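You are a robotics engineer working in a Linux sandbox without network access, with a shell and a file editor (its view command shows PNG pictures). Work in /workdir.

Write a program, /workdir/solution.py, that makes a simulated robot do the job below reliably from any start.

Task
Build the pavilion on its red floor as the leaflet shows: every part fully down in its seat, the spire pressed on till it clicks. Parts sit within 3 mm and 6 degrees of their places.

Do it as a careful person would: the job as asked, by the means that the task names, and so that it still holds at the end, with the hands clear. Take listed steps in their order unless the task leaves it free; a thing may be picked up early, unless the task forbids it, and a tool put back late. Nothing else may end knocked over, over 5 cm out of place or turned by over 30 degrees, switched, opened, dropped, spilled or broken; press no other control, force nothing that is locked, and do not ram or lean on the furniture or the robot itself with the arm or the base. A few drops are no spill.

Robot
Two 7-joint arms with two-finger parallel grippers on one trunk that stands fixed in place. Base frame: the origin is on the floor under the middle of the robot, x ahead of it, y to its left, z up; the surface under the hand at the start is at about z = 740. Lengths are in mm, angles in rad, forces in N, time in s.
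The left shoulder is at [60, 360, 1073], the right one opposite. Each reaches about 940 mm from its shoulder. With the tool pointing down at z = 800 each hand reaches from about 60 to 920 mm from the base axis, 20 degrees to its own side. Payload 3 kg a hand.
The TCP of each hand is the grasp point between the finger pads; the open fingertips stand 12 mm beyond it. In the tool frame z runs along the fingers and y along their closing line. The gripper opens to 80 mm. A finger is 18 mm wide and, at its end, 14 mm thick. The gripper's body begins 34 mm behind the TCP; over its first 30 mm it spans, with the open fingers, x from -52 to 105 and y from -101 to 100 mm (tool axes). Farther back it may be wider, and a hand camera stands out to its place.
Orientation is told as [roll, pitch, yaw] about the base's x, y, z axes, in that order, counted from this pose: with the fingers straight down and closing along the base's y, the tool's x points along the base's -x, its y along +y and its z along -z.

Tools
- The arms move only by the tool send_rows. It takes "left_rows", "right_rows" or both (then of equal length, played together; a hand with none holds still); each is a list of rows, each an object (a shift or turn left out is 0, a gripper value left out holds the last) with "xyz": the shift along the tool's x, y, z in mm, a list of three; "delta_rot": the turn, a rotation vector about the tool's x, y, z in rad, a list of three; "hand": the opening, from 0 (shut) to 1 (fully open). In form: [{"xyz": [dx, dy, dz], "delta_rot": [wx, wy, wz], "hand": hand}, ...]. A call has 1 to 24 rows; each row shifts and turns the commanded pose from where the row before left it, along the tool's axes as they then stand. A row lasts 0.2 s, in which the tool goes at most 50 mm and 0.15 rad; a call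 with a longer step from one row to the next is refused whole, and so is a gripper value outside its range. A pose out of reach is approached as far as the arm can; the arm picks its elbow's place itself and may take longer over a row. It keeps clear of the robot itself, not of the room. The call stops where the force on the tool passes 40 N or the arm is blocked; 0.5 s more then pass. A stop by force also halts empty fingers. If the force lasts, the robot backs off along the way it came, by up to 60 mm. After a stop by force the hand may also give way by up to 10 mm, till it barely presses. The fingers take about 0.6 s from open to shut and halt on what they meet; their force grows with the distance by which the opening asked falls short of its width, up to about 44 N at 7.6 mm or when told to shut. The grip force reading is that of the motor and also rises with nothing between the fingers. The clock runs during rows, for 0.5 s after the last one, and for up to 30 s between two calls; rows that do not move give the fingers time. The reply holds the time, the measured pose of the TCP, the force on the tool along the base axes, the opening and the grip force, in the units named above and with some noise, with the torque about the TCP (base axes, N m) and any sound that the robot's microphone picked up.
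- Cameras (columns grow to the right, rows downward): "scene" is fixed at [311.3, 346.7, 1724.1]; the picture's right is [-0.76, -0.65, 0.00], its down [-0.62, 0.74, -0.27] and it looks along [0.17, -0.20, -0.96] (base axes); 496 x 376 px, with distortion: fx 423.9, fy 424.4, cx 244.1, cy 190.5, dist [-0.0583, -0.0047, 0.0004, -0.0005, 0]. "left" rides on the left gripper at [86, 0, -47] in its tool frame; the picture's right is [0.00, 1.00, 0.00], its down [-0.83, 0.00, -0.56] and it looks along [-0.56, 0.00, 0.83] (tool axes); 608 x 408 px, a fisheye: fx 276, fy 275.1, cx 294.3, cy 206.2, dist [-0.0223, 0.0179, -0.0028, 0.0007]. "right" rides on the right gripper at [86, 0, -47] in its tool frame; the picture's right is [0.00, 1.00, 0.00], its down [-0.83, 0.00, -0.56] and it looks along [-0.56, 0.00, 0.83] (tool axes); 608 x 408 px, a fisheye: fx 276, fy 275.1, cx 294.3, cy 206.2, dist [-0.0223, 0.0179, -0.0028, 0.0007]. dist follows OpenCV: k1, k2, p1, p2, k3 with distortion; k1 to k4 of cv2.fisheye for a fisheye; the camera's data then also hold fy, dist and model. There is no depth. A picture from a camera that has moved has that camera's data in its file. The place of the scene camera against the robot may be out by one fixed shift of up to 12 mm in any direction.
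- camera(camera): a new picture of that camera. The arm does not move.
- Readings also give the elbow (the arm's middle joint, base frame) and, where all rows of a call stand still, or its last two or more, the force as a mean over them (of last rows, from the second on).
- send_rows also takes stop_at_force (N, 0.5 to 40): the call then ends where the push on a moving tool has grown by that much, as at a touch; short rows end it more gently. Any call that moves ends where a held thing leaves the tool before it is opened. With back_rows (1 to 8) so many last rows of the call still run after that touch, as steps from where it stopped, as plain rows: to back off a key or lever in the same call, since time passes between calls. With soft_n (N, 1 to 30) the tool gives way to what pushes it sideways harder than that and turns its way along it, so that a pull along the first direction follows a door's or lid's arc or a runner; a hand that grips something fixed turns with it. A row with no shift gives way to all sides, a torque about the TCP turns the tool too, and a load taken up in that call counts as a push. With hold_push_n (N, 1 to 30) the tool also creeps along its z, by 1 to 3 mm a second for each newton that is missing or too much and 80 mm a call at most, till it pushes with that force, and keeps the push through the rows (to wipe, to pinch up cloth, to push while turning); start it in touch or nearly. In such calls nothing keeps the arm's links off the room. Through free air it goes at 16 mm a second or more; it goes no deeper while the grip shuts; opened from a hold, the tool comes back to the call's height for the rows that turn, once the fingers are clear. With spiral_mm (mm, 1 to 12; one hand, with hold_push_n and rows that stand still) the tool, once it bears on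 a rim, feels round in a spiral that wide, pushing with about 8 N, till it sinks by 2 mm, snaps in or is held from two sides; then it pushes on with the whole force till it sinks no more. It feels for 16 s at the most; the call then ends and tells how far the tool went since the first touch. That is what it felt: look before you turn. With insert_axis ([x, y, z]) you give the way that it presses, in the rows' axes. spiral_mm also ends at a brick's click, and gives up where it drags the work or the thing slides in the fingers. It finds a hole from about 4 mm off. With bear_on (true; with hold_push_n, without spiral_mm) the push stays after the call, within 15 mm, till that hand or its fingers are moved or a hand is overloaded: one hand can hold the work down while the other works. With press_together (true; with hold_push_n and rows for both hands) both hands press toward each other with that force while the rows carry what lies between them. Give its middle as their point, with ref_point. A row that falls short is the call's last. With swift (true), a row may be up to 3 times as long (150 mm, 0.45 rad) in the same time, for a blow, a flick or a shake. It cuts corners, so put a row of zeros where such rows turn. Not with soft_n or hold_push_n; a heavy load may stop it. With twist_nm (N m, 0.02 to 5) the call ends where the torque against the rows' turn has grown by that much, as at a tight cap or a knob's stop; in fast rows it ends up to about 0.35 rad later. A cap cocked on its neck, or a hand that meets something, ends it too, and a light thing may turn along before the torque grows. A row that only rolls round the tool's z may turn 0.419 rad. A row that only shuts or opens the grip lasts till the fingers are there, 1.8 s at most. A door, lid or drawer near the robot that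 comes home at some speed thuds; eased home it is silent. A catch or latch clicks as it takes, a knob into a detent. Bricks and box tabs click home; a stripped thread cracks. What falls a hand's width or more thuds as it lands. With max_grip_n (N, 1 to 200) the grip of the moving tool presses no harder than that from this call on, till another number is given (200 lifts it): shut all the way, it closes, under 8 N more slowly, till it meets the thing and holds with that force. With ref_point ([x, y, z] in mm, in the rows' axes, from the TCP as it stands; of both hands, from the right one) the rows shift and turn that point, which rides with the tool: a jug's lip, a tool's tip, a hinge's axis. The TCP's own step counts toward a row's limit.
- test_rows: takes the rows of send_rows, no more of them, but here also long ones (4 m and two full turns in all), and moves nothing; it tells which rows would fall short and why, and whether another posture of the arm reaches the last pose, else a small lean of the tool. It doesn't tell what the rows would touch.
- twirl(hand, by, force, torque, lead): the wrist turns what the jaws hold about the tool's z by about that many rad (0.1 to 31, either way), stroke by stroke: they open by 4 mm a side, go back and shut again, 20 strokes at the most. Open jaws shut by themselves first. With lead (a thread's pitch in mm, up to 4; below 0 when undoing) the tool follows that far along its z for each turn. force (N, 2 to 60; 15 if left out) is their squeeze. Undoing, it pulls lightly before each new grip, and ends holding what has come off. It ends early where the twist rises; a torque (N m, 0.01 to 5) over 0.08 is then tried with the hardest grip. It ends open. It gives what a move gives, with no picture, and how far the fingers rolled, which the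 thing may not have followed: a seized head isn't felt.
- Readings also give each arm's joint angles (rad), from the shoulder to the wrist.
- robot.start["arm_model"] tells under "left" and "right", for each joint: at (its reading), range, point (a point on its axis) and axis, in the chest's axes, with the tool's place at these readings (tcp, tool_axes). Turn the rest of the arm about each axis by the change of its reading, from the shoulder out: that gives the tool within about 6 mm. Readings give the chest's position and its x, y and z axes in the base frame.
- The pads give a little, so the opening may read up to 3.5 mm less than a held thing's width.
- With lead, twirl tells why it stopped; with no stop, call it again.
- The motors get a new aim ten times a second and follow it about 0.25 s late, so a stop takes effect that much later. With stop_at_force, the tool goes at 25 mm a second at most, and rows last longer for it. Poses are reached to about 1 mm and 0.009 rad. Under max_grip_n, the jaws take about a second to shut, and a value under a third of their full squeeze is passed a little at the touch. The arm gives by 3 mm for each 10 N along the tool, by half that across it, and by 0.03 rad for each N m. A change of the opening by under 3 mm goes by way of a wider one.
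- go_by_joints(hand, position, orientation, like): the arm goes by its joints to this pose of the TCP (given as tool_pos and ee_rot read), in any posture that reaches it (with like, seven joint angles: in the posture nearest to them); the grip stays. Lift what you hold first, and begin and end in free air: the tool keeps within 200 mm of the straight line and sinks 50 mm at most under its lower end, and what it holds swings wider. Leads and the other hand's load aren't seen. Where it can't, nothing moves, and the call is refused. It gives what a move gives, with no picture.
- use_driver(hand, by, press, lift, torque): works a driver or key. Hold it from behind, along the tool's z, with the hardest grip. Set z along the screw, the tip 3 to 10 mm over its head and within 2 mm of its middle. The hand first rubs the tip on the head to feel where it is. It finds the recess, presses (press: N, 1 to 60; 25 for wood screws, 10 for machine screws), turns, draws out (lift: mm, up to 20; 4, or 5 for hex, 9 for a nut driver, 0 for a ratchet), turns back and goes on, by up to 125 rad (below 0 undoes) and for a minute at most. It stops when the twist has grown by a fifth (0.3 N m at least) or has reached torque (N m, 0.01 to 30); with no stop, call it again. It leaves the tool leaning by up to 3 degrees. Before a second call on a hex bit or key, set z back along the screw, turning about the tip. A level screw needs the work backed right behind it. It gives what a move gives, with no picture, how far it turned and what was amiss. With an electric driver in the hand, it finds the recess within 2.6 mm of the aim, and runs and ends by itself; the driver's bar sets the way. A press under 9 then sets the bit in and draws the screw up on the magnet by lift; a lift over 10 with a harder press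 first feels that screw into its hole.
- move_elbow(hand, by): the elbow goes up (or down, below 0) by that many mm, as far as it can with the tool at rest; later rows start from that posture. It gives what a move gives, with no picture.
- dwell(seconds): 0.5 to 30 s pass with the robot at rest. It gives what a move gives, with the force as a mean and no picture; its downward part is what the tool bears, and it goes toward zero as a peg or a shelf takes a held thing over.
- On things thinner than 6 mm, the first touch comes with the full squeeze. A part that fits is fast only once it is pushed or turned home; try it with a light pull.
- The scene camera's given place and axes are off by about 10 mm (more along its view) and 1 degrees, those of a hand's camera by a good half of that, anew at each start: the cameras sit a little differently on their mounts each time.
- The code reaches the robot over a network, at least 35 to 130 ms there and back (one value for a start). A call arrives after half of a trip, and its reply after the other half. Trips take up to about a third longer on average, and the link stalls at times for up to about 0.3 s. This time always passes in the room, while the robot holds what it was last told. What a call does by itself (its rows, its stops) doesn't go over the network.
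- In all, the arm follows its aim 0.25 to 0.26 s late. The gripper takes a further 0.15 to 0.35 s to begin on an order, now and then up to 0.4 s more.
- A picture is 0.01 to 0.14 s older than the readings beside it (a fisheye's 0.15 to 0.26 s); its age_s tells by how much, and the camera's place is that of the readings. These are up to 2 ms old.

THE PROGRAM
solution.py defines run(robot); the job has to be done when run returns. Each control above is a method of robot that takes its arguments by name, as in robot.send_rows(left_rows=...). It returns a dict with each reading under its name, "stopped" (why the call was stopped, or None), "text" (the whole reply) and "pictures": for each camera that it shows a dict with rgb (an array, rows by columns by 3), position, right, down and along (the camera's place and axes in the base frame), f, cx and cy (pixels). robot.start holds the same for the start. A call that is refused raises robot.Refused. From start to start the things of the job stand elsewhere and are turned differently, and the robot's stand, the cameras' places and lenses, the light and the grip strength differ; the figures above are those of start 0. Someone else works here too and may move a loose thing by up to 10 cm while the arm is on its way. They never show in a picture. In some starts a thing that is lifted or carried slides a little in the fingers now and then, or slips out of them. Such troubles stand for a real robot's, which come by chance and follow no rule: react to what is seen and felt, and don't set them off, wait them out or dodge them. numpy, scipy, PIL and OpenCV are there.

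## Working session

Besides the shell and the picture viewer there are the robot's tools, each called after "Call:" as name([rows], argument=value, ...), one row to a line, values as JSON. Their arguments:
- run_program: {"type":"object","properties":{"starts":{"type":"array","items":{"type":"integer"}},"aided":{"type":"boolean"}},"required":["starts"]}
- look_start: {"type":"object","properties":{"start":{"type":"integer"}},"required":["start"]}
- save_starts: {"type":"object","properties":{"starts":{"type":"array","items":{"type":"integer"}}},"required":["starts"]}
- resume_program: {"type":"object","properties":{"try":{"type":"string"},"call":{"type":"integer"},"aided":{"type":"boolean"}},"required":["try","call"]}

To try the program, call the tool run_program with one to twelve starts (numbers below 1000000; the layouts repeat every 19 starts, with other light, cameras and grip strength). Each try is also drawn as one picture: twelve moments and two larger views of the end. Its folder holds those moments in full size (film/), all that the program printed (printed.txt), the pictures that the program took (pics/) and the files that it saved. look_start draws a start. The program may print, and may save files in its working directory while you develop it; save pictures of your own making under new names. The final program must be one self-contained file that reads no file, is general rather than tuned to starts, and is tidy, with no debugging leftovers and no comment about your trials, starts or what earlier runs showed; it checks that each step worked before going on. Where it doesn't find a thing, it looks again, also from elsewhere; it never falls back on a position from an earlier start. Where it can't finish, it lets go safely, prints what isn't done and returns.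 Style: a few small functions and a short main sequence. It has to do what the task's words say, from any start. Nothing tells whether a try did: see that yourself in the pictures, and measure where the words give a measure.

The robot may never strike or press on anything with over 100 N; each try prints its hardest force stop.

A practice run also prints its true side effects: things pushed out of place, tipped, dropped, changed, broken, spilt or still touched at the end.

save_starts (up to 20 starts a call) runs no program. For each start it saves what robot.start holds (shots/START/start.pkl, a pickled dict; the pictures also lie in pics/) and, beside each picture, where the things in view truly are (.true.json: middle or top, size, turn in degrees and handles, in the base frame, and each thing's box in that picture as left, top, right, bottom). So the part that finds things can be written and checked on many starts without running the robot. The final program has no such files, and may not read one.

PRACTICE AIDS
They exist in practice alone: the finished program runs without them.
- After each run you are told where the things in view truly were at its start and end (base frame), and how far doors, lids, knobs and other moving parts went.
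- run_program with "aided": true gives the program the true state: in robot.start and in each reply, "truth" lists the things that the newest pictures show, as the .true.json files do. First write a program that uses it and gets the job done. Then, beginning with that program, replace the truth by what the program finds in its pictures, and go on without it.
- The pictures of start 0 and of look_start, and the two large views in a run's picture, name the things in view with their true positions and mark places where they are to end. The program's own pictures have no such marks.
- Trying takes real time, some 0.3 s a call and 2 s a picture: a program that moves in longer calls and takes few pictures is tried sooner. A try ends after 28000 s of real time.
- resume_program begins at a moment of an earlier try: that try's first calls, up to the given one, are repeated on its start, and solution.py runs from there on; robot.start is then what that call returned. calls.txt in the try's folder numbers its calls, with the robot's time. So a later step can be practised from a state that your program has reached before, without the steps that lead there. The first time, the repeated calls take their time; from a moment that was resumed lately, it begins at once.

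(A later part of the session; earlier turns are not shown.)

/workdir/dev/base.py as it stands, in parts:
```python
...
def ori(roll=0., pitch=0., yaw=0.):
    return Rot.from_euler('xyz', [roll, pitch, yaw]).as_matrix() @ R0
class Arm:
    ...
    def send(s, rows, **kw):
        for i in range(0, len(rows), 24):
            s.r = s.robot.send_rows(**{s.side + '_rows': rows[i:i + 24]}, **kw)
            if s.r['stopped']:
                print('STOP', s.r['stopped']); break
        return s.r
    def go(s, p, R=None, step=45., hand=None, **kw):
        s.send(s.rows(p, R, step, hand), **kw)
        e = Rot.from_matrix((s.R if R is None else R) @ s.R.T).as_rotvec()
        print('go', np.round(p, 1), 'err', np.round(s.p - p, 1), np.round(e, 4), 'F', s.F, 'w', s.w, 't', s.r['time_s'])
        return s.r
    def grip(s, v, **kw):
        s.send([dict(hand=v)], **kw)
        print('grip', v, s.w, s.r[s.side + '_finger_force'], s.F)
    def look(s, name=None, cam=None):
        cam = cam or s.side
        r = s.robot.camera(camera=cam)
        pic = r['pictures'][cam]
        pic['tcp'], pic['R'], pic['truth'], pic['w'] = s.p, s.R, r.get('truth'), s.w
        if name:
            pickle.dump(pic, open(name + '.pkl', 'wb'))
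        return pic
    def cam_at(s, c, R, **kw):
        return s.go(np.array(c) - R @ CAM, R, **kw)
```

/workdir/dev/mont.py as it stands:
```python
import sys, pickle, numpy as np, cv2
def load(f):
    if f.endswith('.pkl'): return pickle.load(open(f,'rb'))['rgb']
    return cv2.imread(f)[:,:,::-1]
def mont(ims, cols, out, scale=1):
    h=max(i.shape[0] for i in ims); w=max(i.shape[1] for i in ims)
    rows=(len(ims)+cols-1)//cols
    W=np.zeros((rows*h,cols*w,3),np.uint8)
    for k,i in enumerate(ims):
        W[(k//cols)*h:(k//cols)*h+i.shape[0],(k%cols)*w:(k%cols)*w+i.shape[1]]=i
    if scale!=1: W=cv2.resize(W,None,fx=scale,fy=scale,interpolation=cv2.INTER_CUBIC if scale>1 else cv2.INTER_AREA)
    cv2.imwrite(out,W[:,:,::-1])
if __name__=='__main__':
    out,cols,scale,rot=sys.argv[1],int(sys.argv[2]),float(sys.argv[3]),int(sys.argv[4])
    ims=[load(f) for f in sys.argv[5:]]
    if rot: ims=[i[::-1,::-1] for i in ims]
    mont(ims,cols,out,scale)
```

View /workdir/pics/a.png

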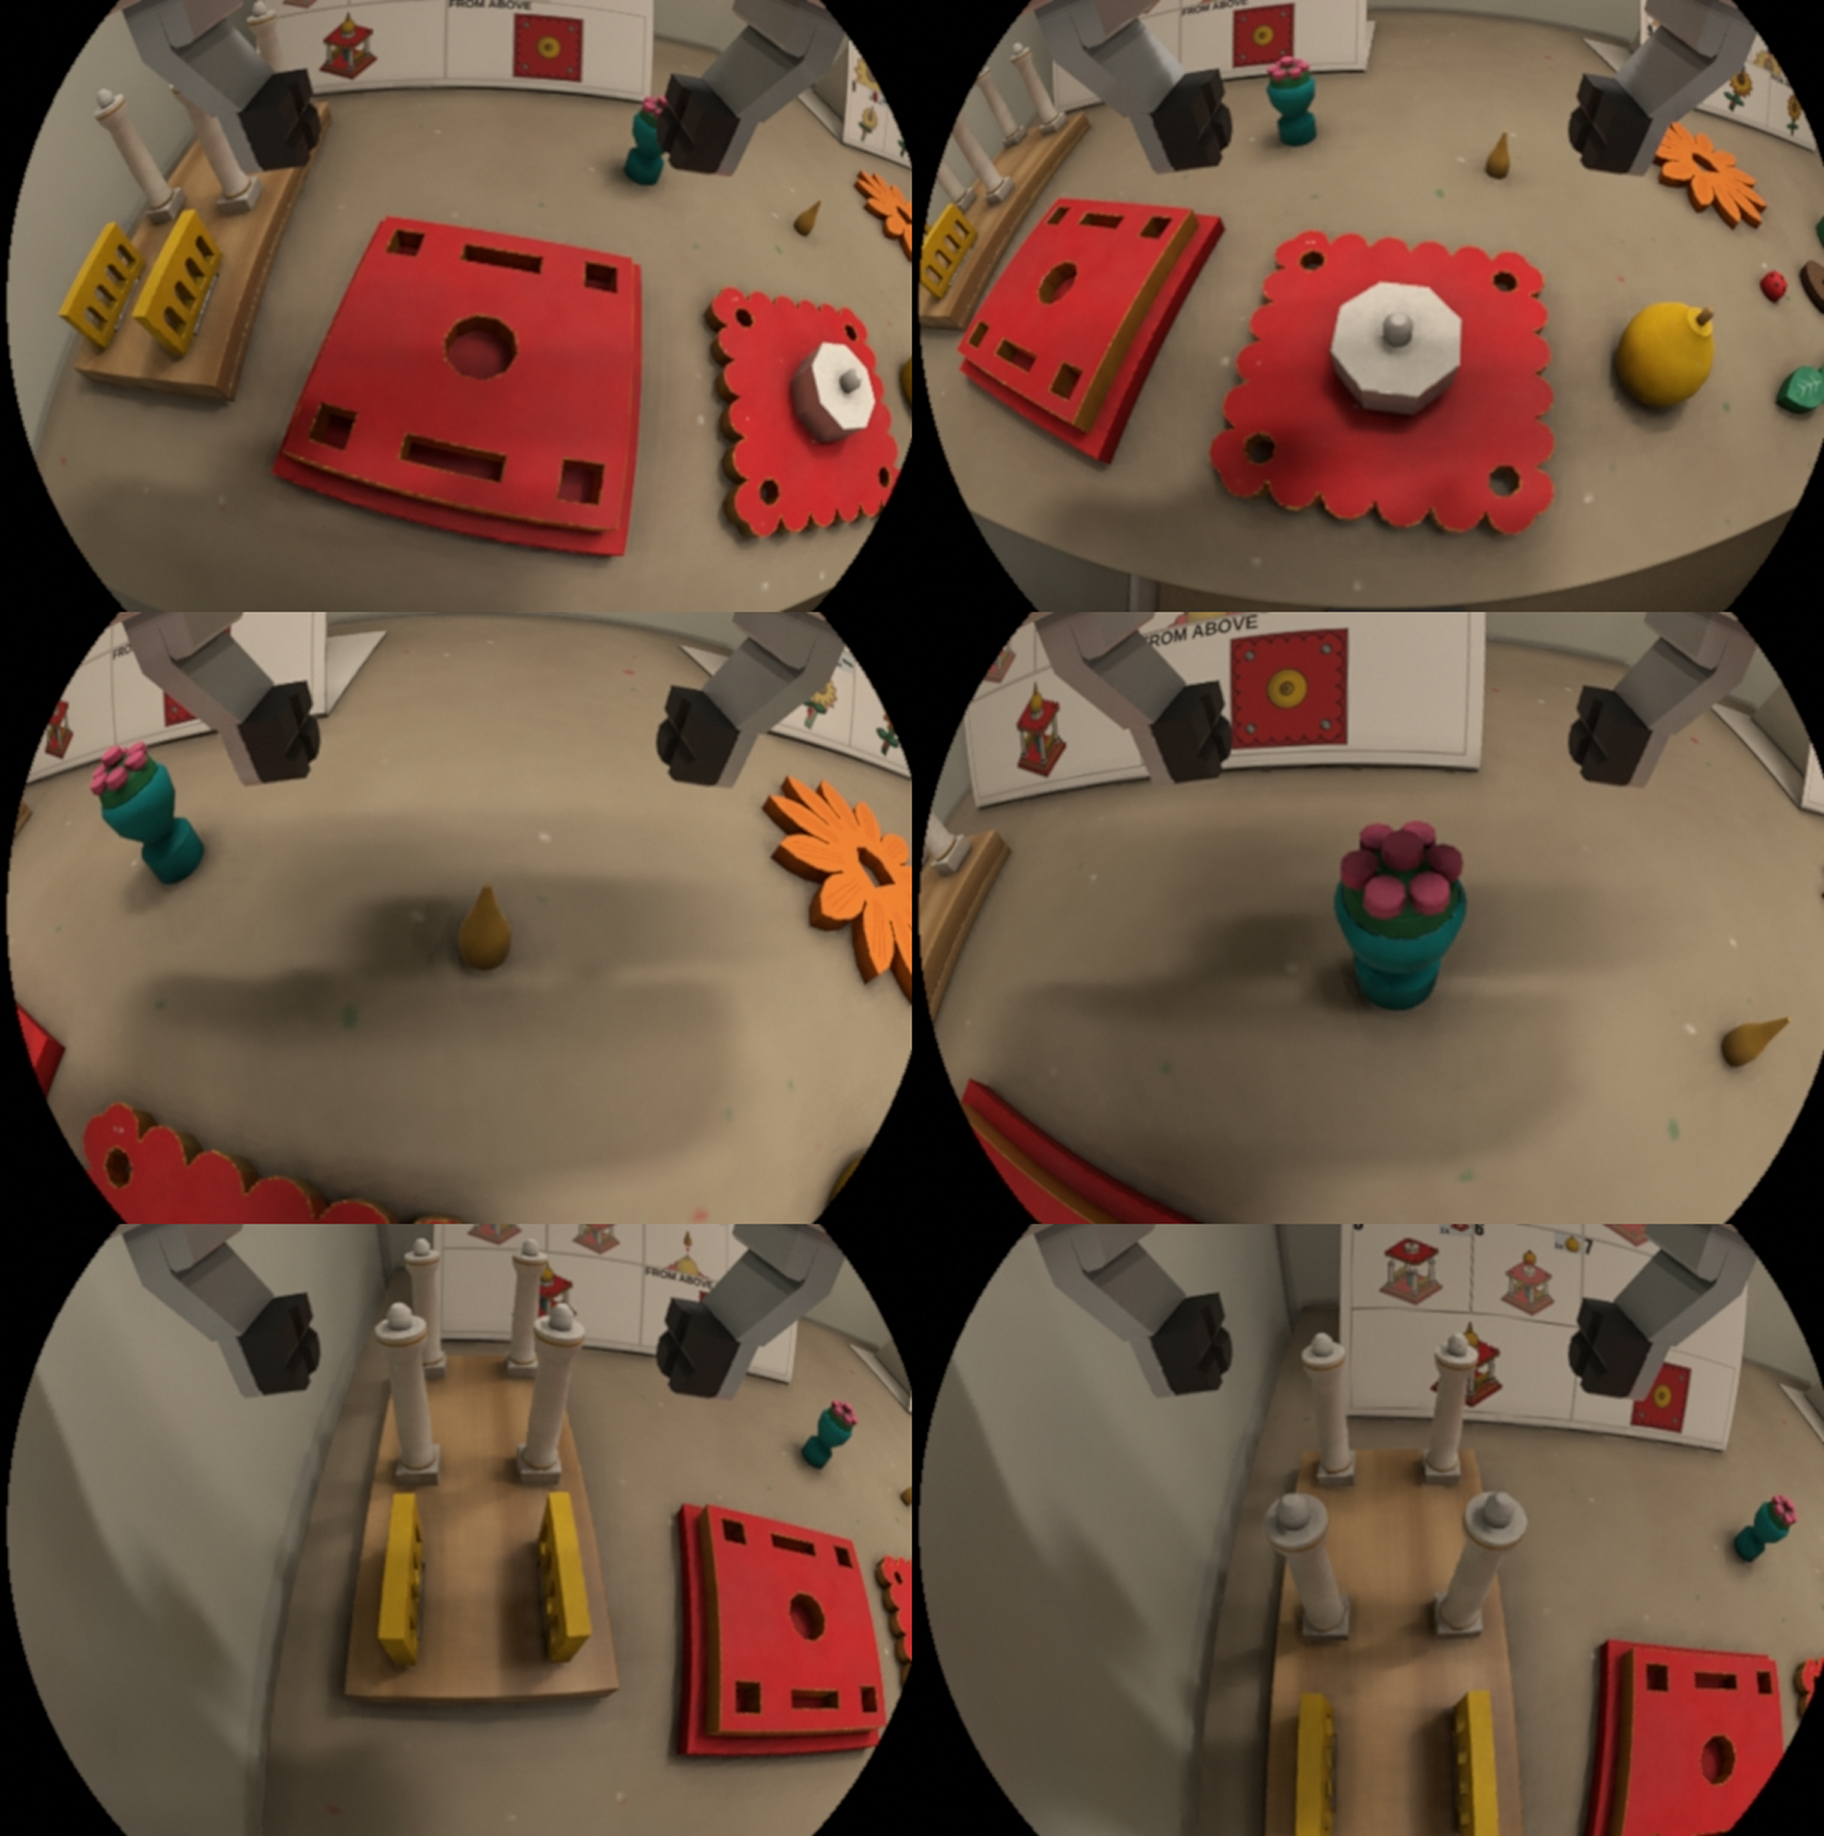

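```bash
cd /workdir; cat > dev/e2.py <<'EOF'
AL = np.array([-.563, 0, .826])
def aim(A, tgt, d, R, name):
    c = np.array(tgt) - d * (R @ AL)
    A.cam_at(c, R); A.send([{}, {}]); A.look(name)
def run(robot):
    L = Arm(robot, 'left'); Rr = Arm(robot, 'right')
    Rr.go([400, -350, 1100], ori())
    f = [445, 219, 768]
    k = 0
    for yaw, pitch, d in [(0, 0, 230), (0, .4, 230), (0, 0, 330), (.8, 0, 230), (1.57, 0, 230), (1.57, .4, 260), (2.3, 0, 230), (0, 0.2, 260), (-.8, 0, 230), (-1.57, 0, 230), (-1.57, .4, 260), (0, 0, 170)]:
        aim(L, f, d, ori(0, pitch, yaw), 'L%02d' % k); k += 1
    L.go([450, 219, 950], ori())
    # roof
    for yaw, pitch, d in [(0, .4, 200), (-.8, 0, 200), (0.8, 0, 200)]:
        aim(L, [409, 16, 760], d, ori(0, pitch, yaw), 'Lroof%02d' % k); k += 1
    L.go([450, 300, 1000], ori())
    for yaw, pitch, d in [(0, .5, 220), (.8, 0, 230), (1.57, 0.2, 230)]:
        aim(L, [557, 417, 820], d, ori(0, pitch, yaw), 'Lblock%02d' % k); k += 1
    L.go([350, 450, 1100], ori())
    Rr.r = L.r
    k = 0
    for yaw, pitch, d in [(0, 0, 330), (0, 0, 230), (0, .4, 230), (.8, 0, 230), (1.57, 0, 230), (1.57, .3, 260), (-.6, 0, 230)]:
        aim(Rr, f, d, ori(0, pitch, yaw), 'R%02d' % k); k += 1
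    Rr.go([450, -150, 1000], ori())
    L.r = Rr.r
    # the left gripper seen by the right camera, from its front and its side
    L.go([450, 100, 1000], ori(0, 0, 1.57))
    Rl = ori(0, -.97, 1.57)
    Rr.r = L.r
    Rr.go([450, -250, 1050], Rl)
    aim(Rr, [450, 100, 1020], 290, Rl, 'G0')
    L.r = Rr.r
    L.go([450, 100, 1000], ori(0, 0, -1.57)); Rr.r = L.r; Rr.look('G1')
    L.grip(0.); Rr.r = L.r; Rr.look('G2'); L.look('G2own')
    L.grip(0.5); Rr.r = L.r; Rr.look('G3'); L.look('G3own')
    L.go([450, 130, 1000], ori(0, 0, 0)); Rr.r = L.r; Rr.look('G4')
    robot.camera(camera='scene')
EOF
cat dev/base.py dev/e2.py > solution.py
```

```text
(no output)
```

Call:
run_program(starts=[0], aided=true)

```text
start 0: the program ran to its end; ended at 113 s after 96 calls; force stops 0; side effects: none; picture: runs/005_start0/film.png
truly, at the start (base frame, mm): pavilion floor middle [445.0, 219.0, 754.0], turned -13.0 degrees; foam pillar middle [557.0, 453.0, 811.0], turned -90.0 degrees; foam pillar middle [557.0, 381.0, 811.0], turned -90.0 degrees; foam pillar middle [667.0, 453.0, 811.0], turned -90.0 degrees; foam pillar middle [667.0, 381.0, 811.0], turned -90.0 degrees; foam railing middle [472.0, 452.0, 776.0], turned -90.0 degrees; foam railing middle [472.0, 380.0, 776.0], turned -90.0 degrees; flower urn middle [609.0, 89.0, 776.0], turned 125.0 degrees; pavilion roof middle [409.0, 16.0, 763.0], turned -98.0 degrees; onion dome middle [403.0, -127.0, 770.0], turned -92.0 degrees; spire middle [563.0, -61.0, 758.0], turned -49.0 degrees; large petal ring middle [602.0, -290.0, 745.0], turned -82.0 degrees; foam ladybird middle [457.0, -285.0, 749.0], turned -90.0 degrees; leaflet middle [838.0, 245.0, 873.0], turned -93.0 degrees; leaf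 pair middle [372.0, -300.0, 746.0], turned -96.0 degrees; drying block middle [557.0, 417.0, 751.0], turned -90.0 degrees
truly, at the end (base frame, mm): pavilion floor middle [445.0, 219.0, 754.0], turned -13.0 degrees; foam pillar middle [557.0, 453.0, 811.0], turned -90.0 degrees; foam pillar middle [557.0, 381.0, 811.0], turned -90.0 degrees; foam pillar middle [667.0, 453.0, 811.0], turned -90.0 degrees; foam pillar middle [667.0, 381.0, 811.0], turned -90.0 degrees; foam railing middle [472.0, 452.0, 776.0], turned -90.0 degrees; foam railing middle [472.0, 380.0, 776.0], turned -90.0 degrees; flower urn middle [609.0, 89.0, 776.0], turned 125.0 degrees; pavilion roof middle [409.0, 16.0, 763.0], turned -98.0 degrees; onion dome middle [403.0, -127.0, 770.0], turned -92.0 degrees; spire middle [563.0, -61.0, 758.0], turned -49.0 degrees; foam ladybird middle [457.0, -285.0, 749.0], turned -90.0 degrees; leaf pair middle [372.0, -300.0, 746.0], turned -96.0 degrees; drying block middle [557.0, 417.0, 751.0], turned -90.0 degrees; large petal ring middle [602.0, -290.0, 745.0], turned -82.0 degrees; seed disc middle [457.0, -375.0, 746.0], turned -90.0 degrees
 err [ 0.4 -0.2  0. ] [-0.005 -0.004  0.003] F [ 0.4 -0.1 -0.3] w 80.1 t 32.5
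go [445.  209.3 946. ] err [0.3 1.5 0.7] [ 0.004  -0.0065 -0.0017] F [-0.6  0.4 -0.2] w 80.1 t 34.8
go [435.3 219.  861.4] err [-2.  -1.1  0.2] [ 0.007 -0.005  0.003] F [-0.3  0.3  0.4] w 80.1 t 38.9
go [450 219 950] err [-0.2 -0.5  0.1] [-0.     0.006 -0.005] F [-0.4  0.3 -0.1] w 80.1 t 41.1
go [430.5  16.  879.2] err [ 1.8 -0.6  0.6] [-0.     0.001 -0.003] F [-0.6 -0.2 -0.1] w 80.1 t 43.5
go [390.5  35.1 878.2] err [-0.8  1.5 -0.9] [-0.0021  0.0022  0.001 ] F [ 0.7 -0.1  0.7] w 80.1 t 47.3
go [390.5  -3.1 878.2] err [0.9 0.4 0.3] [ 0.0014 -0.0028  0.004 ] F [ 0.5 -0.1  0.3] w 80.1 t 51.4
go [ 450  300 1000] err [-3.3 -0.2  0.1] [-0.004  0.001 -0.   ] F [-0.2  0.3  0.2] w 80.1 t 54.7
go [588.4 417.  956.4] err [1.1 0.5 0.7] [-0.     0.001 -0.004] F [ 0.4 -0.1  0.1] w 80.1 t 56.3
go [526.7 385.8 963. ] err [0.1 0.5 0.2] [ 0.0029 -0.0028 -0.005 ] F [-0.2  0.8  0.2] w 80.1 t 59.4
go [557.  402.8 968.8] err [ 1.1 -0.9  0. ] [-0.001  0.     0.003] F [ 0.  -0.3  0.6] w 80.1 t 62.3
go [ 350  450 1100] err [-0.8 -0.6  0.7] [ 0.003  0.003 -0.002] F [ 0.4 -0.1  0.1] w 80.1 t 66.4
go [345.2 219.  993.6] err [-0.6  0.2  2.4] [0.002 0.    0.   ] F [-0.6  0.2 -1.2] w 80.0 t 69.7
go [401.5 219.  911. ] err [-1.3  0.6 -0.7] [0. 0. 0.] F [-0.4  0.2  0.3] w 80.0 t 72.9
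go [460.6 219.  916.6] err [ 1.6  0.9 -0.1] [-0.     0.002 -0.002] F [-0.3  0.1 -0.1] w 80.0 t 75.3
go [414.7 187.8 911. ] err [ 0.1 -1.6  0.5] [-0.0028 -0.     -0.    ] F [0.3 0.3 0.9] w 80.0 t 78.5
go [445.  175.5 911. ] err [-0.9  0.5  0.3] [ 0.003  0.    -0.004] F [-1.1  0.7 -0.8] w 80.0 t 81.3
go [445.  210.9 946.1] err [ 0.1 -0.1  0.5] [-0.005  -0.0019  0.0016] F [-0.4  0.1 -0.7] w 80.0 t 83.7
go [409.1 243.6 911. ] err [ 0.3  0.1 -1.9] [0. 0. 0.] F [-0.3  0.8  1.1] w 80.0 t 88.8
go [ 450 -150 1000] err [-0.1  0.7  2.6] [-0.003  0.002  0.002] F [ 0.2 -0.7 -0.1] w 80.0 t 92.5
go [ 450  100 1000] err [-0.4 -0.9 -2.7] [-0.003 -0.011 -0.004] F [ 0.2 -0.1 -0.2] w 80.1 t 95.4
go [ 450 -250 1050] err [-1.1 -2.2 -1.7] [-0.002   0.0017  0.0005] F [-0.7  0.5  0.1] w 80.0 t 98.6
go [ 449.8 -102.5 1065.1] err [2.6 2.7 0.8] [ 0.003  -0.004   0.0022] F [ 0.1 -1.1  0.5] w 80.0 t 100.0
go [ 450  100 1000] err [-1.2  1.8  0.6] [-0.002  0.004  0.003] F [-0.3  0.9 -0.6] w 80.1 t 106.3
grip 0.0 0.0 33.6 [0.1 0.8 0.7]
grip 0.5 40.0 0.0 [-0.3  0.2 -0.3]
go [ 450  130 1000] err [0.9 0.4 0.1] [-0.     0.002 -0.003] F [ 0.2  0.2 -0.1] w 40.0 t 113.0
```

```bash
cd /workdir; R=runs/005_start0; python3 dev/mont.py pics/a.png 3 1 1 $R/G0.pkl $R/G1.pkl $R/G2.pkl $R/G3.pkl $R/G4.pkl $R/G2own.pkl; python3 - <<'EOF'
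import pickle, numpy as np, glob
np.set_printoptions(precision=4,suppress=True,linewidth=150)
for f in sorted(glob.glob('/workdir/runs/005_start0/[LR][0-9]*.pkl')):
    p=pickle.load(open(f,'rb'))
    R=p['R']
    print(f[-7:], np.round(R.T@(p['position']-p['tcp']),2), R.T@p['right'], R.T@p['along'], p['age_s'])
EOF
```

```text
L00.pkl [ 85.7  -0.1 -46.7] [-0.0008  1.      0.0007] [-0.563  -0.001   0.8265] 0.161
L01.pkl [ 86.01  -0.18 -46.8 ] [-0.0017  1.     -0.0008] [-0.5639 -0.0003  0.8258] 0.17
L02.pkl [ 85.94  -0.11 -46.64] [-0.0017  1.      0.0011] [-0.5629 -0.0019  0.8265] 0.172
L03.pkl [ 85.99  -0.31 -46.8 ] [-0.0008  1.      0.0008] [-0.5627 -0.0011  0.8266] 0.171
L04.pkl [ 85.7    0.19 -47.1 ] [-0.0011  1.      0.0007] [-0.5618 -0.0011  0.8273] 0.171
L05.pkl [ 85.42   0.27 -47.07] [-0.0022  1.     -0.0002] [-0.5612 -0.001   0.8276] 0.172
L06.pkl [ 85.59   0.39 -46.93] [-0.0018  1.      0.0008] [-0.5613 -0.0018  0.8276] 0.182
L07.pkl [ 85.87  -0.25 -46.65] [-0.0015  1.      0.0006] [-0.5641 -0.0014  0.8257] 0.167
L08.pkl [ 85.87  -0.18 -46.54] [-0.0011  1.0001 -0.0001] [-0.5623 -0.0007  0.8269] 0.163
L09.pkl [ 85.94  -0.29 -46.67] [-0.0012  1.      0.0003] [-0.5628 -0.0009  0.8266] 0.162
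L10.pkl [ 85.21  -0.49 -46.7 ] [-0.0019  1.     -0.0018] [-0.5629  0.0003  0.8265] 0.175
L11.pkl [ 86.23  -0.15 -46.7 ] [-0.0008  1.      0.0001] [-0.5638 -0.0005  0.826 ] 0.168
R00.pkl [ 85.5   0.6 -47.7] [-0.0014  1.      0.0002] [-0.5634 -0.0009  0.8262] 0.235
R01.pkl [ 85.6   0.7 -47.5] [-0.0014  1.      0.0006] [-0.5633 -0.0012  0.8263] 0.22
R02.pkl [ 85.76   0.62 -47.5 ] [-0.0024  1.     -0.0005] [-0.5625 -0.0009  0.8268] 0.225
R03.pkl [ 85.3    0.36 -47.23] [-0.0014  1.      0.0012] [-0.5631 -0.0017  0.8264] 0.223
R04.pkl [ 85.19  -0.38 -47.46] [-0.0015  1.      0.0013] [-0.5623 -0.0019  0.827 ] 0.213
R05.pkl [ 85.02  -0.42 -47.64] [-0.0011  1.     -0.0001] [-0.5617 -0.0006  0.8273] 0.231
R06.pkl [ 85.71   0.87 -47.4 ] [-0.0016  1.0001  0.0003] [-0.5634 -0.0011  0.8263] 0.227
```

View /workdir/pics/a.png

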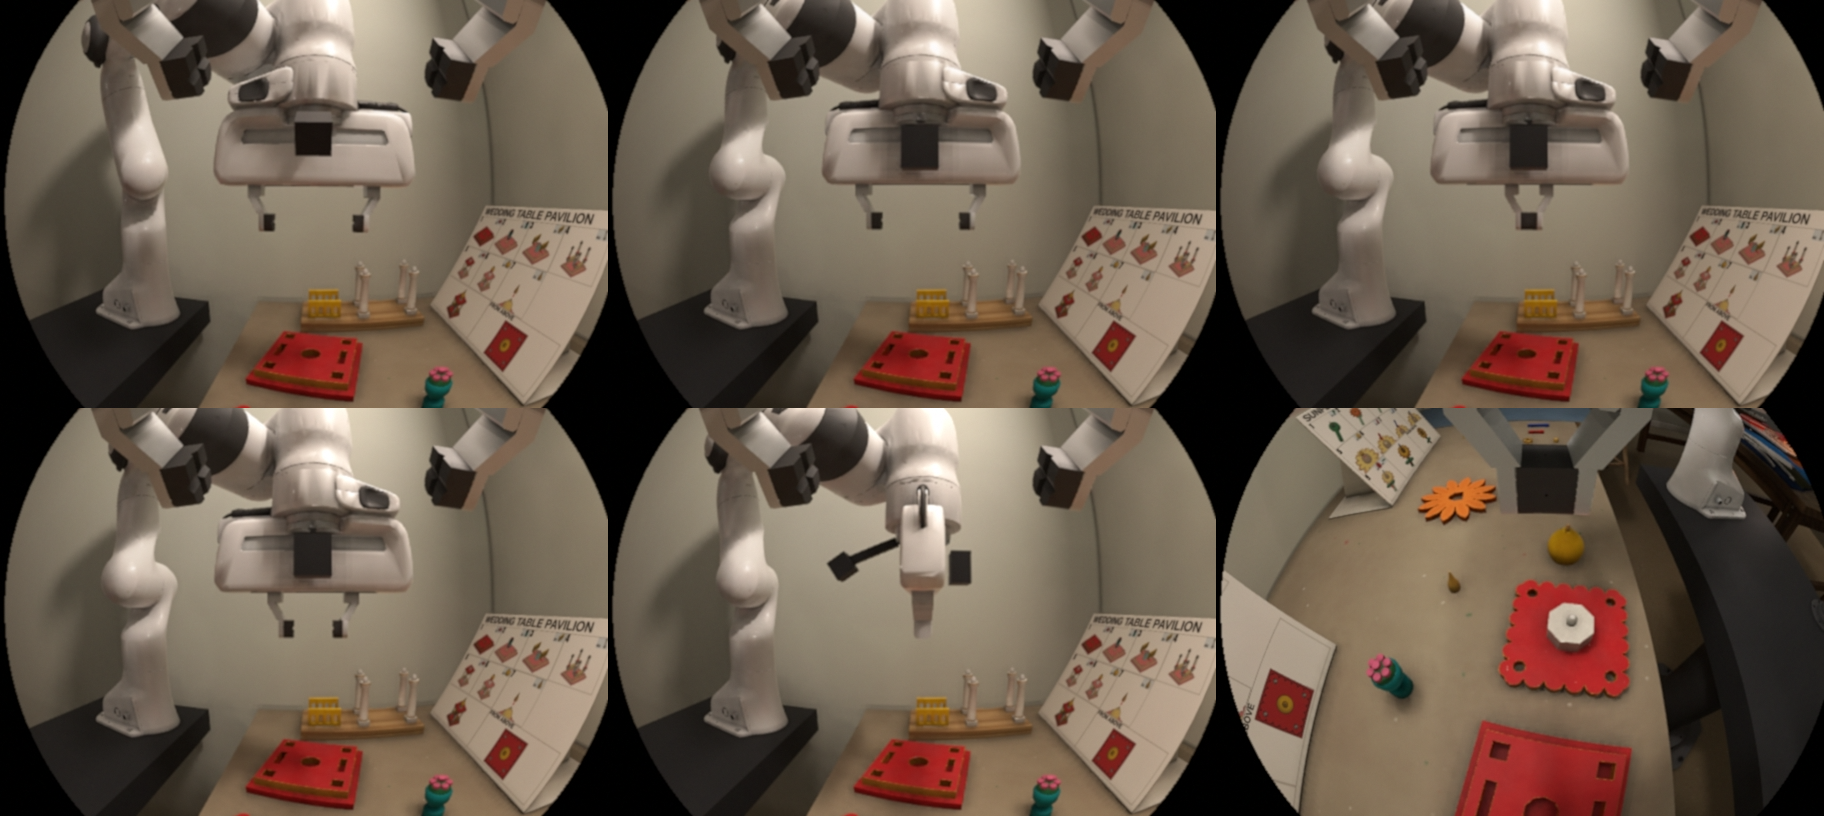

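```bash
cd /workdir; cat > dev/geo.py <<'EOF'
import numpy as np, cv2, pickle
from scipy.spatial.transform import Rotation as Rot
np.set_printoptions(precision=3,suppress=True,linewidth=170)
def load(f): return pickle.load(open(f,'rb'))
def campose(p, cal=np.zeros(6)):
    A=np.array([p['right'],p['down'],p['along']],float).T
    u,_,v=np.linalg.svd(A); A=u@v
    return np.array(p['position'])+A@cal[:3], A@Rot.from_rotvec(cal[3:6]).as_matrix()
def project(p, X, cal=np.zeros(6)):
    c,A=campose(p,cal)
    q=(X-c)@A
    r=np.hypot(q[...,0],q[...,1])+1e-9
    th=np.arctan2(r,q[...,2]); k=p['dist']; t2=th*th
    d=th*(1+t2*(k[0]+t2*(k[1]+t2*(k[2]+t2*k[3]))))
    f,fy,cx,cy=p['f'],p['fy'],p['cx'],p['cy']
    if len(cal)>6:
        f=f*(1+cal[6]); fy=fy*(1+cal[6]); cx=cx+cal[7]; cy=cy+cal[8]
    if len(cal)>9:
        d=d+cal[9]*th**3; fy=fy*(1+cal[10])
    return np.stack([f*d*q[...,0]/r+cx, fy*d*q[...,1]/r+cy],-1)
def rect(p, origin, ex, ey, half, s, cal=np.zeros(6)):
    hx,hy=(half,half) if np.isscalar(half) else half
    gx=np.arange(-hx,hx+1e-6,1/s); gy=np.arange(-hy,hy+1e-6,1/s)
    X=np.array(origin)+gx[None,:,None]*np.array(ex)+(-gy)[:,None,None]*np.array(ey)
    uv=project(p,X,cal).astype(np.float32)
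    return cv2.remap(p['rgb'],uv[...,0],uv[...,1],cv2.INTER_CUBIC)
def grid(im, half, s, step=10):
    hx,hy=(half,half) if np.isscalar(half) else half
    im=im.copy(); ov=im.copy()
    for v in range(-int(hx//step)*step,int(hx)+1,step):
        x=int(round((v+hx)*s)); cv2.line(ov,(x,0),(x,im.shape[0]),(0,255,255) if v==0 else (255,255,255),1)
        cv2.putText(im,str(v),(x+2,10),0,.35,(0,255,0)); cv2.putText(ov,str(v),(x+2,10),0,.35,(0,255,0))
    for v in range(-int(hy//step)*step,int(hy)+1,step):
        y=int(round((hy-v)*s)); cv2.line(ov,(0,y),(im.shape[1],y),(0,255,255) if v==0 else (255,255,255),1)
        cv2.putText(im,str(v),(2,y-2),0,.35,(0,255,0)); cv2.putText(ov,str(v),(2,y-2),0,.35,(0,255,0))
    return cv2.addWeighted(im,.75,ov,.25,0)
EOF
cat > dev/t1.py <<'EOF'
import sys; sys.path.insert(0,'dev')
from geo import *; from mont import mont
a=np.radians(-13); ex=[np.cos(a),np.sin(a),0]; ey=[-np.sin(a),np.cos(a),0]
ims=[grid(rect(load('runs/005_start0/%s.pkl'%n),[445,219,768],ex,ey,90,4.5),90,4.5) for n in ['L01','L05']]
mont(ims,2,'pics/a.png')
EOF
python3 dev/t1.py
```

```text
(no output)
```

View /workdir/pics/a.png

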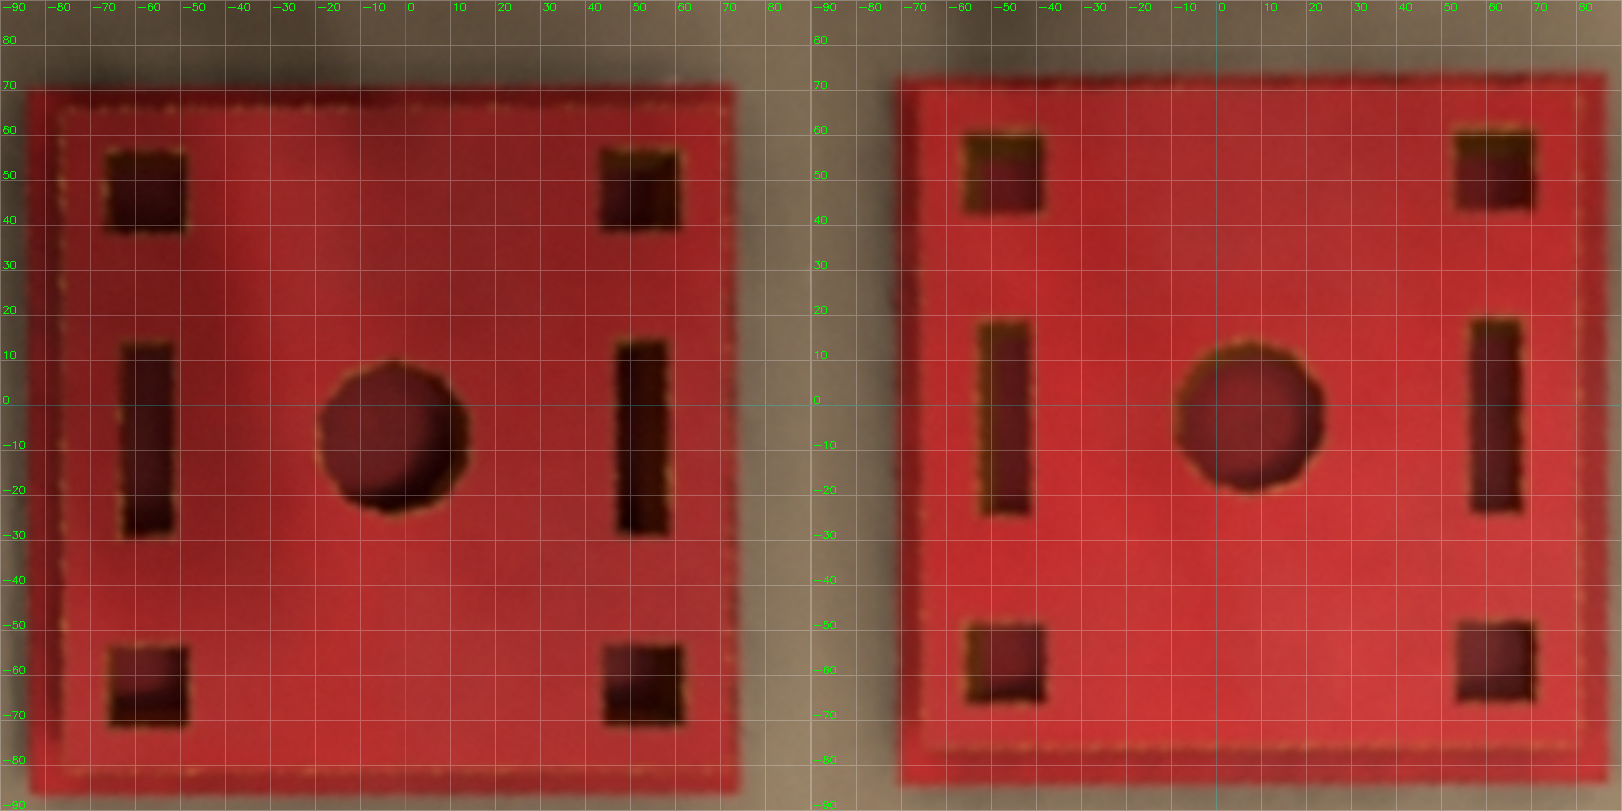

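```bash
cd /workdir; cat > dev/t2.py <<'EOF'
import sys; sys.path.insert(0,'dev')
from geo import *; from mont import mont
from scipy.optimize import least_squares
from scipy.ndimage import map_coordinates, gaussian_filter1d
def box(cx,cy,hx,hy,nx,ny):
    P=[];N=[]
    for s in (-1,1):
        for t in np.linspace(-1,1,nx): P.append([cx+t*(hx-2.5),cy+s*hy]);N.append([0,s])
        for t in np.linspace(-1,1,ny): P.append([cx+s*hx,cy+t*(hy-2.5)]);N.append([s,0])
    return P,N
def floor(d):
    pitch,sock,sw,sl,rad,sp=d
    P=[];N=[]
    for a in(-1,1):
        for b in(-1,1):
            p,n=box(a*pitch,b*pitch,sock/2,sock/2,6,6);P+=p;N+=n
        p,n=box(a*sp,0,sw/2,sl/2,3,14);P+=p;N+=n
    for t in np.arange(36)*np.pi/18:
        P.append([rad*np.cos(t),rad*np.sin(t)]);N.append([np.cos(t),np.sin(t)])
    return np.array(P),np.array(N,float)
def place(P,q,z=None):
    c,s=np.cos(q[3]),np.sin(q[3])
    return np.c_[P@np.array([[c,s],[-s,c]])+q[:2],np.full(len(P),q[2])]
def run(names, ncal=6, usetcp=False, D='runs/005_start0/'):
    V=[load(D+n+'.pkl') for n in names]
    if usetcp:
        for v in V:
            v['position']=v['tcp']+v['R']@[86,0,-47]
    d0=np.array([55,18,12,44,16.5,55.]); q0=np.array([445,219,768,np.radians(-13)])
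    x=np.r_[q0,d0,np.zeros(ncal)]
    x[10:13]=[0,0,0]
    for it,rng in enumerate([14,10,8,5,3,3,3]):
        obs=[]
        for v in V:
            P,N=floor(x[4:10]); T=np.c_[-N[:,1],N[:,0]]
            u=project(v,place(P,x[:4]),x[10:]); t=project(v,place(P+.1*T,x[:4]),x[10:])-u; o=project(v,place(P+.1*N,x[:4]),x[10:])-u
            n=np.c_[-t[:,1],t[:,0]]; n/=np.linalg.norm(n,axis=1)[:,None]; n*=np.sign((n*o).sum(1))[:,None]
            s=np.arange(-rng-2,rng+2.01,.25)
            g=u[:,None]+n[:,None]*s[None,:,None]
            im=v['rgb'][...,0].astype(float)
            pr=map_coordinates(im,[g[...,1],g[...,0]],order=1)
            gr=gaussian_filter1d(pr,3,axis=1,order=1)*4
            k=gr[:,8:-8].argmax(1)+8; i=np.arange(len(k))
            a,b,c=gr[i,k-1],gr[i,k],gr[i,k+1]
            off=s[k]+.25*np.clip(.5*(a-c)/np.minimum(a-2*b+c,-1e-9),-1,1)
            ok=b>6
            obs.append((ok,u+n*off[:,None],n))
        def res(y,split=False):
            P,N=floor(y[4:10] if it>3 else d0); X=place(P,y[:4])
            r=[(((project(v,X,y[10:])-t)*n).sum(1))[ok] for v,(ok,t,n) in zip(V,obs)]
            if split: return r
            return np.concatenate(r+[1e-3*(y-x)]+([(y[16:]-x[16:])*1e3] if it<4 else []))
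        x=least_squares(res,x,loss='soft_l1' if it<3 else 'cauchy',f_scale=.5,x_scale='jac').x
    r=res(x,True)
    print('pose',x[:3],np.degrees(x[3]),'dims',x[4:10],'cal',x[10:13],np.degrees(x[13:16]),x[16:]*1)
    print('  mad',np.array([np.median(np.abs(a)) for a in r]))
    # per-view shift of the floor
    out=[]
    for v,(ok,t,n) in zip(V,obs):
        P,N=floor(x[4:10])
        f=lambda q:(((project(v,place(P,q),x[10:])-t)*n).sum(1))[ok]
        q=least_squares(lambda e:f(x[:4]+[e[0],e[1],0,e[2]]),np.zeros(3),loss='cauchy',f_scale=.5).x
        out.append([q[0],q[1],np.degrees(q[2])])
    print(np.array(out).T)
    return x
if __name__=='__main__':
    Ln=['L%02d'%i for i in range(12)]; Rn=['R%02d'%i for i in range(7)]
    run(Ln); run(Ln,usetcp=True); run(Ln,9); run(Ln,11); run(Rn); run(Rn,usetcp=True); run(Rn,9)
EOF
time python3 dev/t2.py
```

```text
pose [445.082 218.728 766.998] -12.754107632697284 dims [51.776 16.828 10.819 40.634 15.714 51.786] cal [ 3.905  3.785 14.582] [0.071 0.589 0.084] []
  mad [0.215 0.139 0.157 0.199 0.149 0.167 0.153 0.133 0.158 0.129 0.145 0.2  ]
[[ 0.23  -0.04  -0.084  0.17   0.029 -0.151 -0.018  0.042 -0.117  0.004  0.044 -0.068]
 [-0.064  0.054 -0.172 -0.065  0.073 -0.028 -0.06   0.008  0.106  0.003 -0.053  0.065]
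 [ 0.057 -0.014  0.013 -0.006  0.025 -0.033  0.071 -0.004 -0.006 -0.013 -0.025 -0.032]]
pose [445.398 218.734 767.511] -12.670974736585666 dims [51.803 16.824 10.843 40.62  15.723 51.827] cal [ 3.731  3.798 14.452] [-0.026  0.606  0.008] []
  mad [0.165 0.162 0.162 0.209 0.203 0.157 0.191 0.159 0.185 0.194 0.167 0.204]
[[-0.064  0.087  0.098 -0.094  0.01  -0.095  0.169  0.092 -0.197 -0.136  0.108  0.068]
 [-0.089  0.118 -0.157  0.244 -0.132 -0.196  0.12   0.138 -0.056 -0.273  0.079  0.074]
 [ 0.047 -0.021  0.013 -0.016  0.023 -0.037  0.07  -0.009 -0.008 -0.018 -0.026 -0.04 ]]
pose [445.082 218.73  766.999] -12.778774682838446 dims [51.8   16.836 10.824 40.652 15.722 51.811] cal [ 3.87   3.755 14.603] [0.287 0.351 0.106] [-0.001 -1.174 -1.058]
  mad [0.216 0.141 0.153 0.207 0.146 0.168 0.143 0.133 0.159 0.126 0.141 0.195]
[[ 0.229 -0.042 -0.079  0.171  0.032 -0.152 -0.016  0.042 -0.12   0.002  0.043 -0.068]
 [-0.063  0.057 -0.165 -0.064  0.073 -0.028 -0.063  0.01   0.106 -0.002 -0.057  0.066]
 [ 0.055 -0.013  0.015 -0.007  0.023 -0.033  0.071 -0.002 -0.006 -0.015 -0.023 -0.034]]
pose [445.083 218.729 767.027] -12.764437612602205 dims [51.851 16.848 10.832 40.697 15.743 51.872] cal [ 3.881  3.835 14.48 ] [0.408 0.426 0.095] [-0.001 -0.809 -1.557  0.003 -0.001]
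  mad [0.219 0.13  0.159 0.208 0.164 0.166 0.145 0.13  0.162 0.124 0.154 0.174]
[[ 0.22  -0.036 -0.122  0.171  0.029 -0.152 -0.015  0.031 -0.124  0.002  0.04  -0.046]
 [-0.062  0.059 -0.165 -0.068  0.071 -0.031 -0.06   0.009  0.105 -0.001 -0.06   0.07 ]
 [ 0.056 -0.015  0.016 -0.008  0.022 -0.035  0.069 -0.003 -0.008 -0.015 -0.023 -0.034]]
pose [445.679 219.347 767.877] -12.953137475329264 dims [51.797 16.728 10.674 40.504 15.653 51.784] cal [ 0.395 -2.135 10.495] [ 0.27   0.709 -0.379] []
  mad [0.154 0.17  0.129 0.166 0.165 0.126 0.168]
[[ 0.106  0.06   0.004 -0.101  0.07  -0.027 -0.061]
 [-0.055  0.04   0.102 -0.045 -0.019  0.018 -0.076]
 [-0.032 -0.012 -0.023  0.014  0.055 -0.006 -0.022]]
pose [445.346 218.687 767.529] -13.101176478099248 dims [51.806 16.723 10.665 40.51  15.659 51.804] cal [ 0.777 -2.313 10.563] [ 0.183  0.624 -0.252] []
  mad [0.15  0.162 0.134 0.183 0.155 0.182 0.205]
[[ 0.086  0.088  0.089  0.163 -0.03  -0.118 -0.298]
 [-0.093  0.045  0.184  0.081 -0.057 -0.22  -0.01 ]
 [-0.037 -0.015 -0.013  0.006  0.052  0.001 -0.032]]
pose [445.686 219.344 767.962] -12.97787063654967 dims [52.126 16.835 10.74  40.759 15.75  52.106] cal [ 0.381 -2.125 10.521] [ 0.297  0.374 -0.359] [-0.006 -1.626 -0.124]
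  mad [0.152 0.167 0.134 0.167 0.166 0.129 0.161]
[[ 0.084  0.071  0.004 -0.102  0.072 -0.03  -0.063]
 [-0.057  0.034  0.106 -0.039 -0.021  0.019 -0.077]
 [-0.034 -0.014 -0.021  0.015  0.052 -0.005 -0.022]]
real	0m11.362s
user	0m21.167s
sys	0m0.162s
```

```bash
cd /workdir; cat > dev/e3.py <<'EOF'
np.set_printoptions(precision=3, suppress=True, linewidth=170)
def run(robot):
    L = Arm(robot, 'left')
    L.go([500, 200, 950], ori())
    def step(tag, rows, **kw):
        p, R, t = L.p, L.R, L.r['time_s']
        L.send(rows, **kw)
        d = np.sum([r.get('xyz', [0, 0, 0]) for r in rows], 0)
        print(tag, 'asked', R @ d, 'err', L.p - p - R @ d, 'rot', np.array(L.r['left_ee_rot']), 'pos', L.p, 'F', L.F, 'dt %.1f' % (L.r['time_s'] - t))
    for i in range(4): step('zero', [{}])
    for i in range(2): step('zero5', [{}] * 5)
    for i in range(2):
        L.r = robot.dwell(seconds=2); print('dwell', L.p, L.r['left_ee_rot'], L.F)
    for m in (.2, .5, 1, 3, 10, 30):
        for ax in (0, 1, 2):
            for s in (1, -1):
                v = [0, 0, 0]; v[ax] = s * m
                step('m%g' % m, [dict(xyz=v)])
    for i in range(3): step('slow', [dict(xyz=[0, 0, 2])] * 10)
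    for i in range(3): step('saf', [dict(xyz=[0, 0, 2])] * 10, stop_at_force=3)
    for i in range(4): step('rot', [dict(delta_rot=[.004, 0, 0])])
    for i in range(6):
        L.go([500, 200, 900], ori())
EOF
cat dev/base.py dev/e3.py > solution.py
```

```text
(no output)
```

Call:
run_program(starts=[0])

```text
start 0: the program ran to its end; ended at 66 s after 61 calls; force stops 0; side effects: none; picture: runs/006_start0/film.png
truly, at the start (base frame, mm): pavilion floor middle [445.0, 219.0, 754.0], turned -13.0 degrees; foam pillar middle [557.0, 453.0, 811.0], turned -90.0 degrees; foam pillar middle [557.0, 381.0, 811.0], turned -90.0 degrees; foam pillar middle [667.0, 453.0, 811.0], turned -90.0 degrees; foam pillar middle [667.0, 381.0, 811.0], turned -90.0 degrees; foam railing middle [472.0, 452.0, 776.0], turned -90.0 degrees; foam railing middle [472.0, 380.0, 776.0], turned -90.0 degrees; flower urn middle [609.0, 89.0, 776.0], turned 125.0 degrees; pavilion roof middle [409.0, 16.0, 763.0], turned -98.0 degrees; onion dome middle [403.0, -127.0, 770.0], turned -92.0 degrees; spire middle [563.0, -61.0, 758.0], turned -49.0 degrees; large petal ring middle [602.0, -290.0, 745.0], turned -82.0 degrees; foam ladybird middle [457.0, -285.0, 749.0], turned -90.0 degrees; leaflet middle [838.0, 245.0, 873.0], turned -93.0 degrees; leaf pair middle [372.0, -300.0, 746.0], turned -96.0 degrees; drying block middle [557.0, 417.0, 751.0], turned -90.0 degrees
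truly, at the end (base frame, mm): pavilion floor middle [445.0, 219.0, 754.0], turned -13.0 degrees; foam pillar middle [557.0, 453.0, 811.0], turned -90.0 degrees; foam pillar middle [557.0, 381.0, 811.0], turned -90.0 degrees; foam pillar middle [667.0, 453.0, 811.0], turned -90.0 degrees; foam pillar middle [667.0, 381.0, 811.0], turned -90.0 degrees; foam railing middle [472.0, 452.0, 776.0], turned -90.0 degrees; foam railing middle [472.0, 380.0, 776.0], turned -90.0 degrees; flower urn middle [609.0, 89.0, 776.0], turned 125.0 degrees; pavilion roof middle [409.0, 16.0, 763.0], turned -98.0 degrees; onion dome middle [403.0, -127.0, 770.0], turned -92.0 degrees; spire middle [563.0, -61.0, 758.0], turned -49.0 degrees; drying block middle [557.0, 417.0, 751.0], turned -90.0 degrees; leaflet middle [838.0, 245.0, 873.0], turned -93.0 degrees; large petal ring middle [602.0, -290.0, 745.0], turned -82.0 degrees; foam ladybird middle [457.0, -285.0, 749.0], turned -90.0 degrees; leaf pair middle [372.0, -300.0, 746.0], turned -96.0 degrees
.4  0.1] rot [0. 0. 0.] pos [500.4 199.9 949.7] F [-0.4 -0.4  0.4] dt 0.7
m30 asked [-30.   0.   0.] err [-0.6 -0.2  0.4] rot [ 0.    -0.002  0.   ] pos [469.8 199.7 950.1] F [ 0.6  0.4 -0.1] dt 0.8
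m30 asked [30.    0.    0.06] err [ 1.4  -0.5   1.54] rot [0.    0.002 0.   ] pos [501.2 199.2 951.7] F [ 0.4 -0.3  1. ] dt 0.8
m30 asked [ 0. 30.  0.] err [-0.5  0.6 -1. ] rot [-0.002  0.     0.   ] pos [500.7 229.8 950.7] F [-0.3 -0.9  0. ] dt 0.8
m30 asked [  0.   -30.     0.06] err [ 0.3  -0.9  -0.76] rot [0.002 0.    0.   ] pos [501.  198.9 950. ] F [-0.1  0.5  0.7] dt 0.8
m30 asked [  0.     0.06 -30.  ] err [ 0.1   0.24 -0.4 ] rot [0. 0. 0.] pos [501.1 199.2 919.6] F [-1.1  0.4  0.6] dt 0.8
m30 asked [ 0.  0. 30.] err [-0.9 -0.3 -1.6] rot [0. 0. 0.] pos [500.2 198.9 948. ] F [-0.5  0.4  0.4] dt 0.8
slow asked [  0.   0. -20.] err [0.4 1.4 2.1] rot [0. 0. 0.] pos [500.6 200.3 930.1] F [ 0.4 -0.6 -0.3] dt 2.6
slow asked [  0.   0. -20.] err [-0.3 -0.4  0.2] rot [0. 0. 0.] pos [500.3 199.9 910.3] F [-0.5  0.2 -0.2] dt 2.6
slow asked [  0.   0. -20.] err [ 0.2  0.  -0.5] rot [0. 0. 0.] pos [500.5 199.9 889.8] F [-0.7 -0.1 -0.3] dt 2.5
saf asked [  0.   0. -20.] err [ 0.5 -0.4  0.9] rot [0. 0. 0.] pos [501.  199.5 870.7] F [0.  0.4 0.1] dt 2.6
saf asked [  0.   0. -20.] err [-0.9  1.3 -0.6] rot [0. 0. 0.] pos [500.1 200.8 850.1] F [-0.7 -0.1 -0.5] dt 2.6
saf asked [  0.   0. -20.] err [ 0.  -0.7 -0.6] rot [0. 0. 0.] pos [500.1 200.1 829.5] F [-0.1  0.   0.4] dt 2.6
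rot asked [0. 0. 0.] err [0.  0.  0.1] rot [0. 0. 0.] pos [500.1 200.1 829.6] F [-0.3  0.5  1.4] dt 0.8
rot asked [0. 0. 0.] err [-0.1  0.2  0. ] rot [-0.011  0.002  0.   ] pos [500.  200.3 829.6] F [-0.1 -0.6  0.1] dt 0.8
rot asked [0. 0. 0.] err [ 0.1 -0.3  0. ] rot [-0.009  0.002  0.   ] pos [500.1 200.  829.6] F [0.  0.4 0.7] dt 0.8
rot asked [0. 0. 0.] err [0.  0.1 0.1] rot [-0.016 -0.005  0.   ] pos [500.1 200.1 829.7] F [-0.5 -0.5  0. ] dt 0.8
go [500 200 900] err [-0.1  0.  -1. ] [-0.002 -0.007  0.   ] F [ 0.2 -0.3 -0.4] w 80.1 t 62.0
go [500 200 900] err [1.  0.4 1. ] [ 0.005 -0.002 -0.   ] F [ 0.3 -0.1 -0.7] w 80.1 t 62.8
go [500 200 900] err [-0.5 -0.7  0.5] [0.    0.005 0.   ] F [-0.7  0.4 -0.1] w 80.1 t 63.5
go [500 200 900] err [-0.4  0.7  0.3] [-0.007  0.     0.   ] F [-0.7  0.3  0.3] w 80.1 t 64.3
go [500 200 900] err [ 0.8 -0.2 -0.4] [ 0.005 -0.002 -0.   ] F [ 0.1  0.5 -0.1] w 80.1 t 65.1
go [500 200 900] err [-0.2 -0.9 -0.3] [ 0.005 -0.002 -0.   ] F [ 0.2 -0.1  1.2] w 80.1 t 65.9
```

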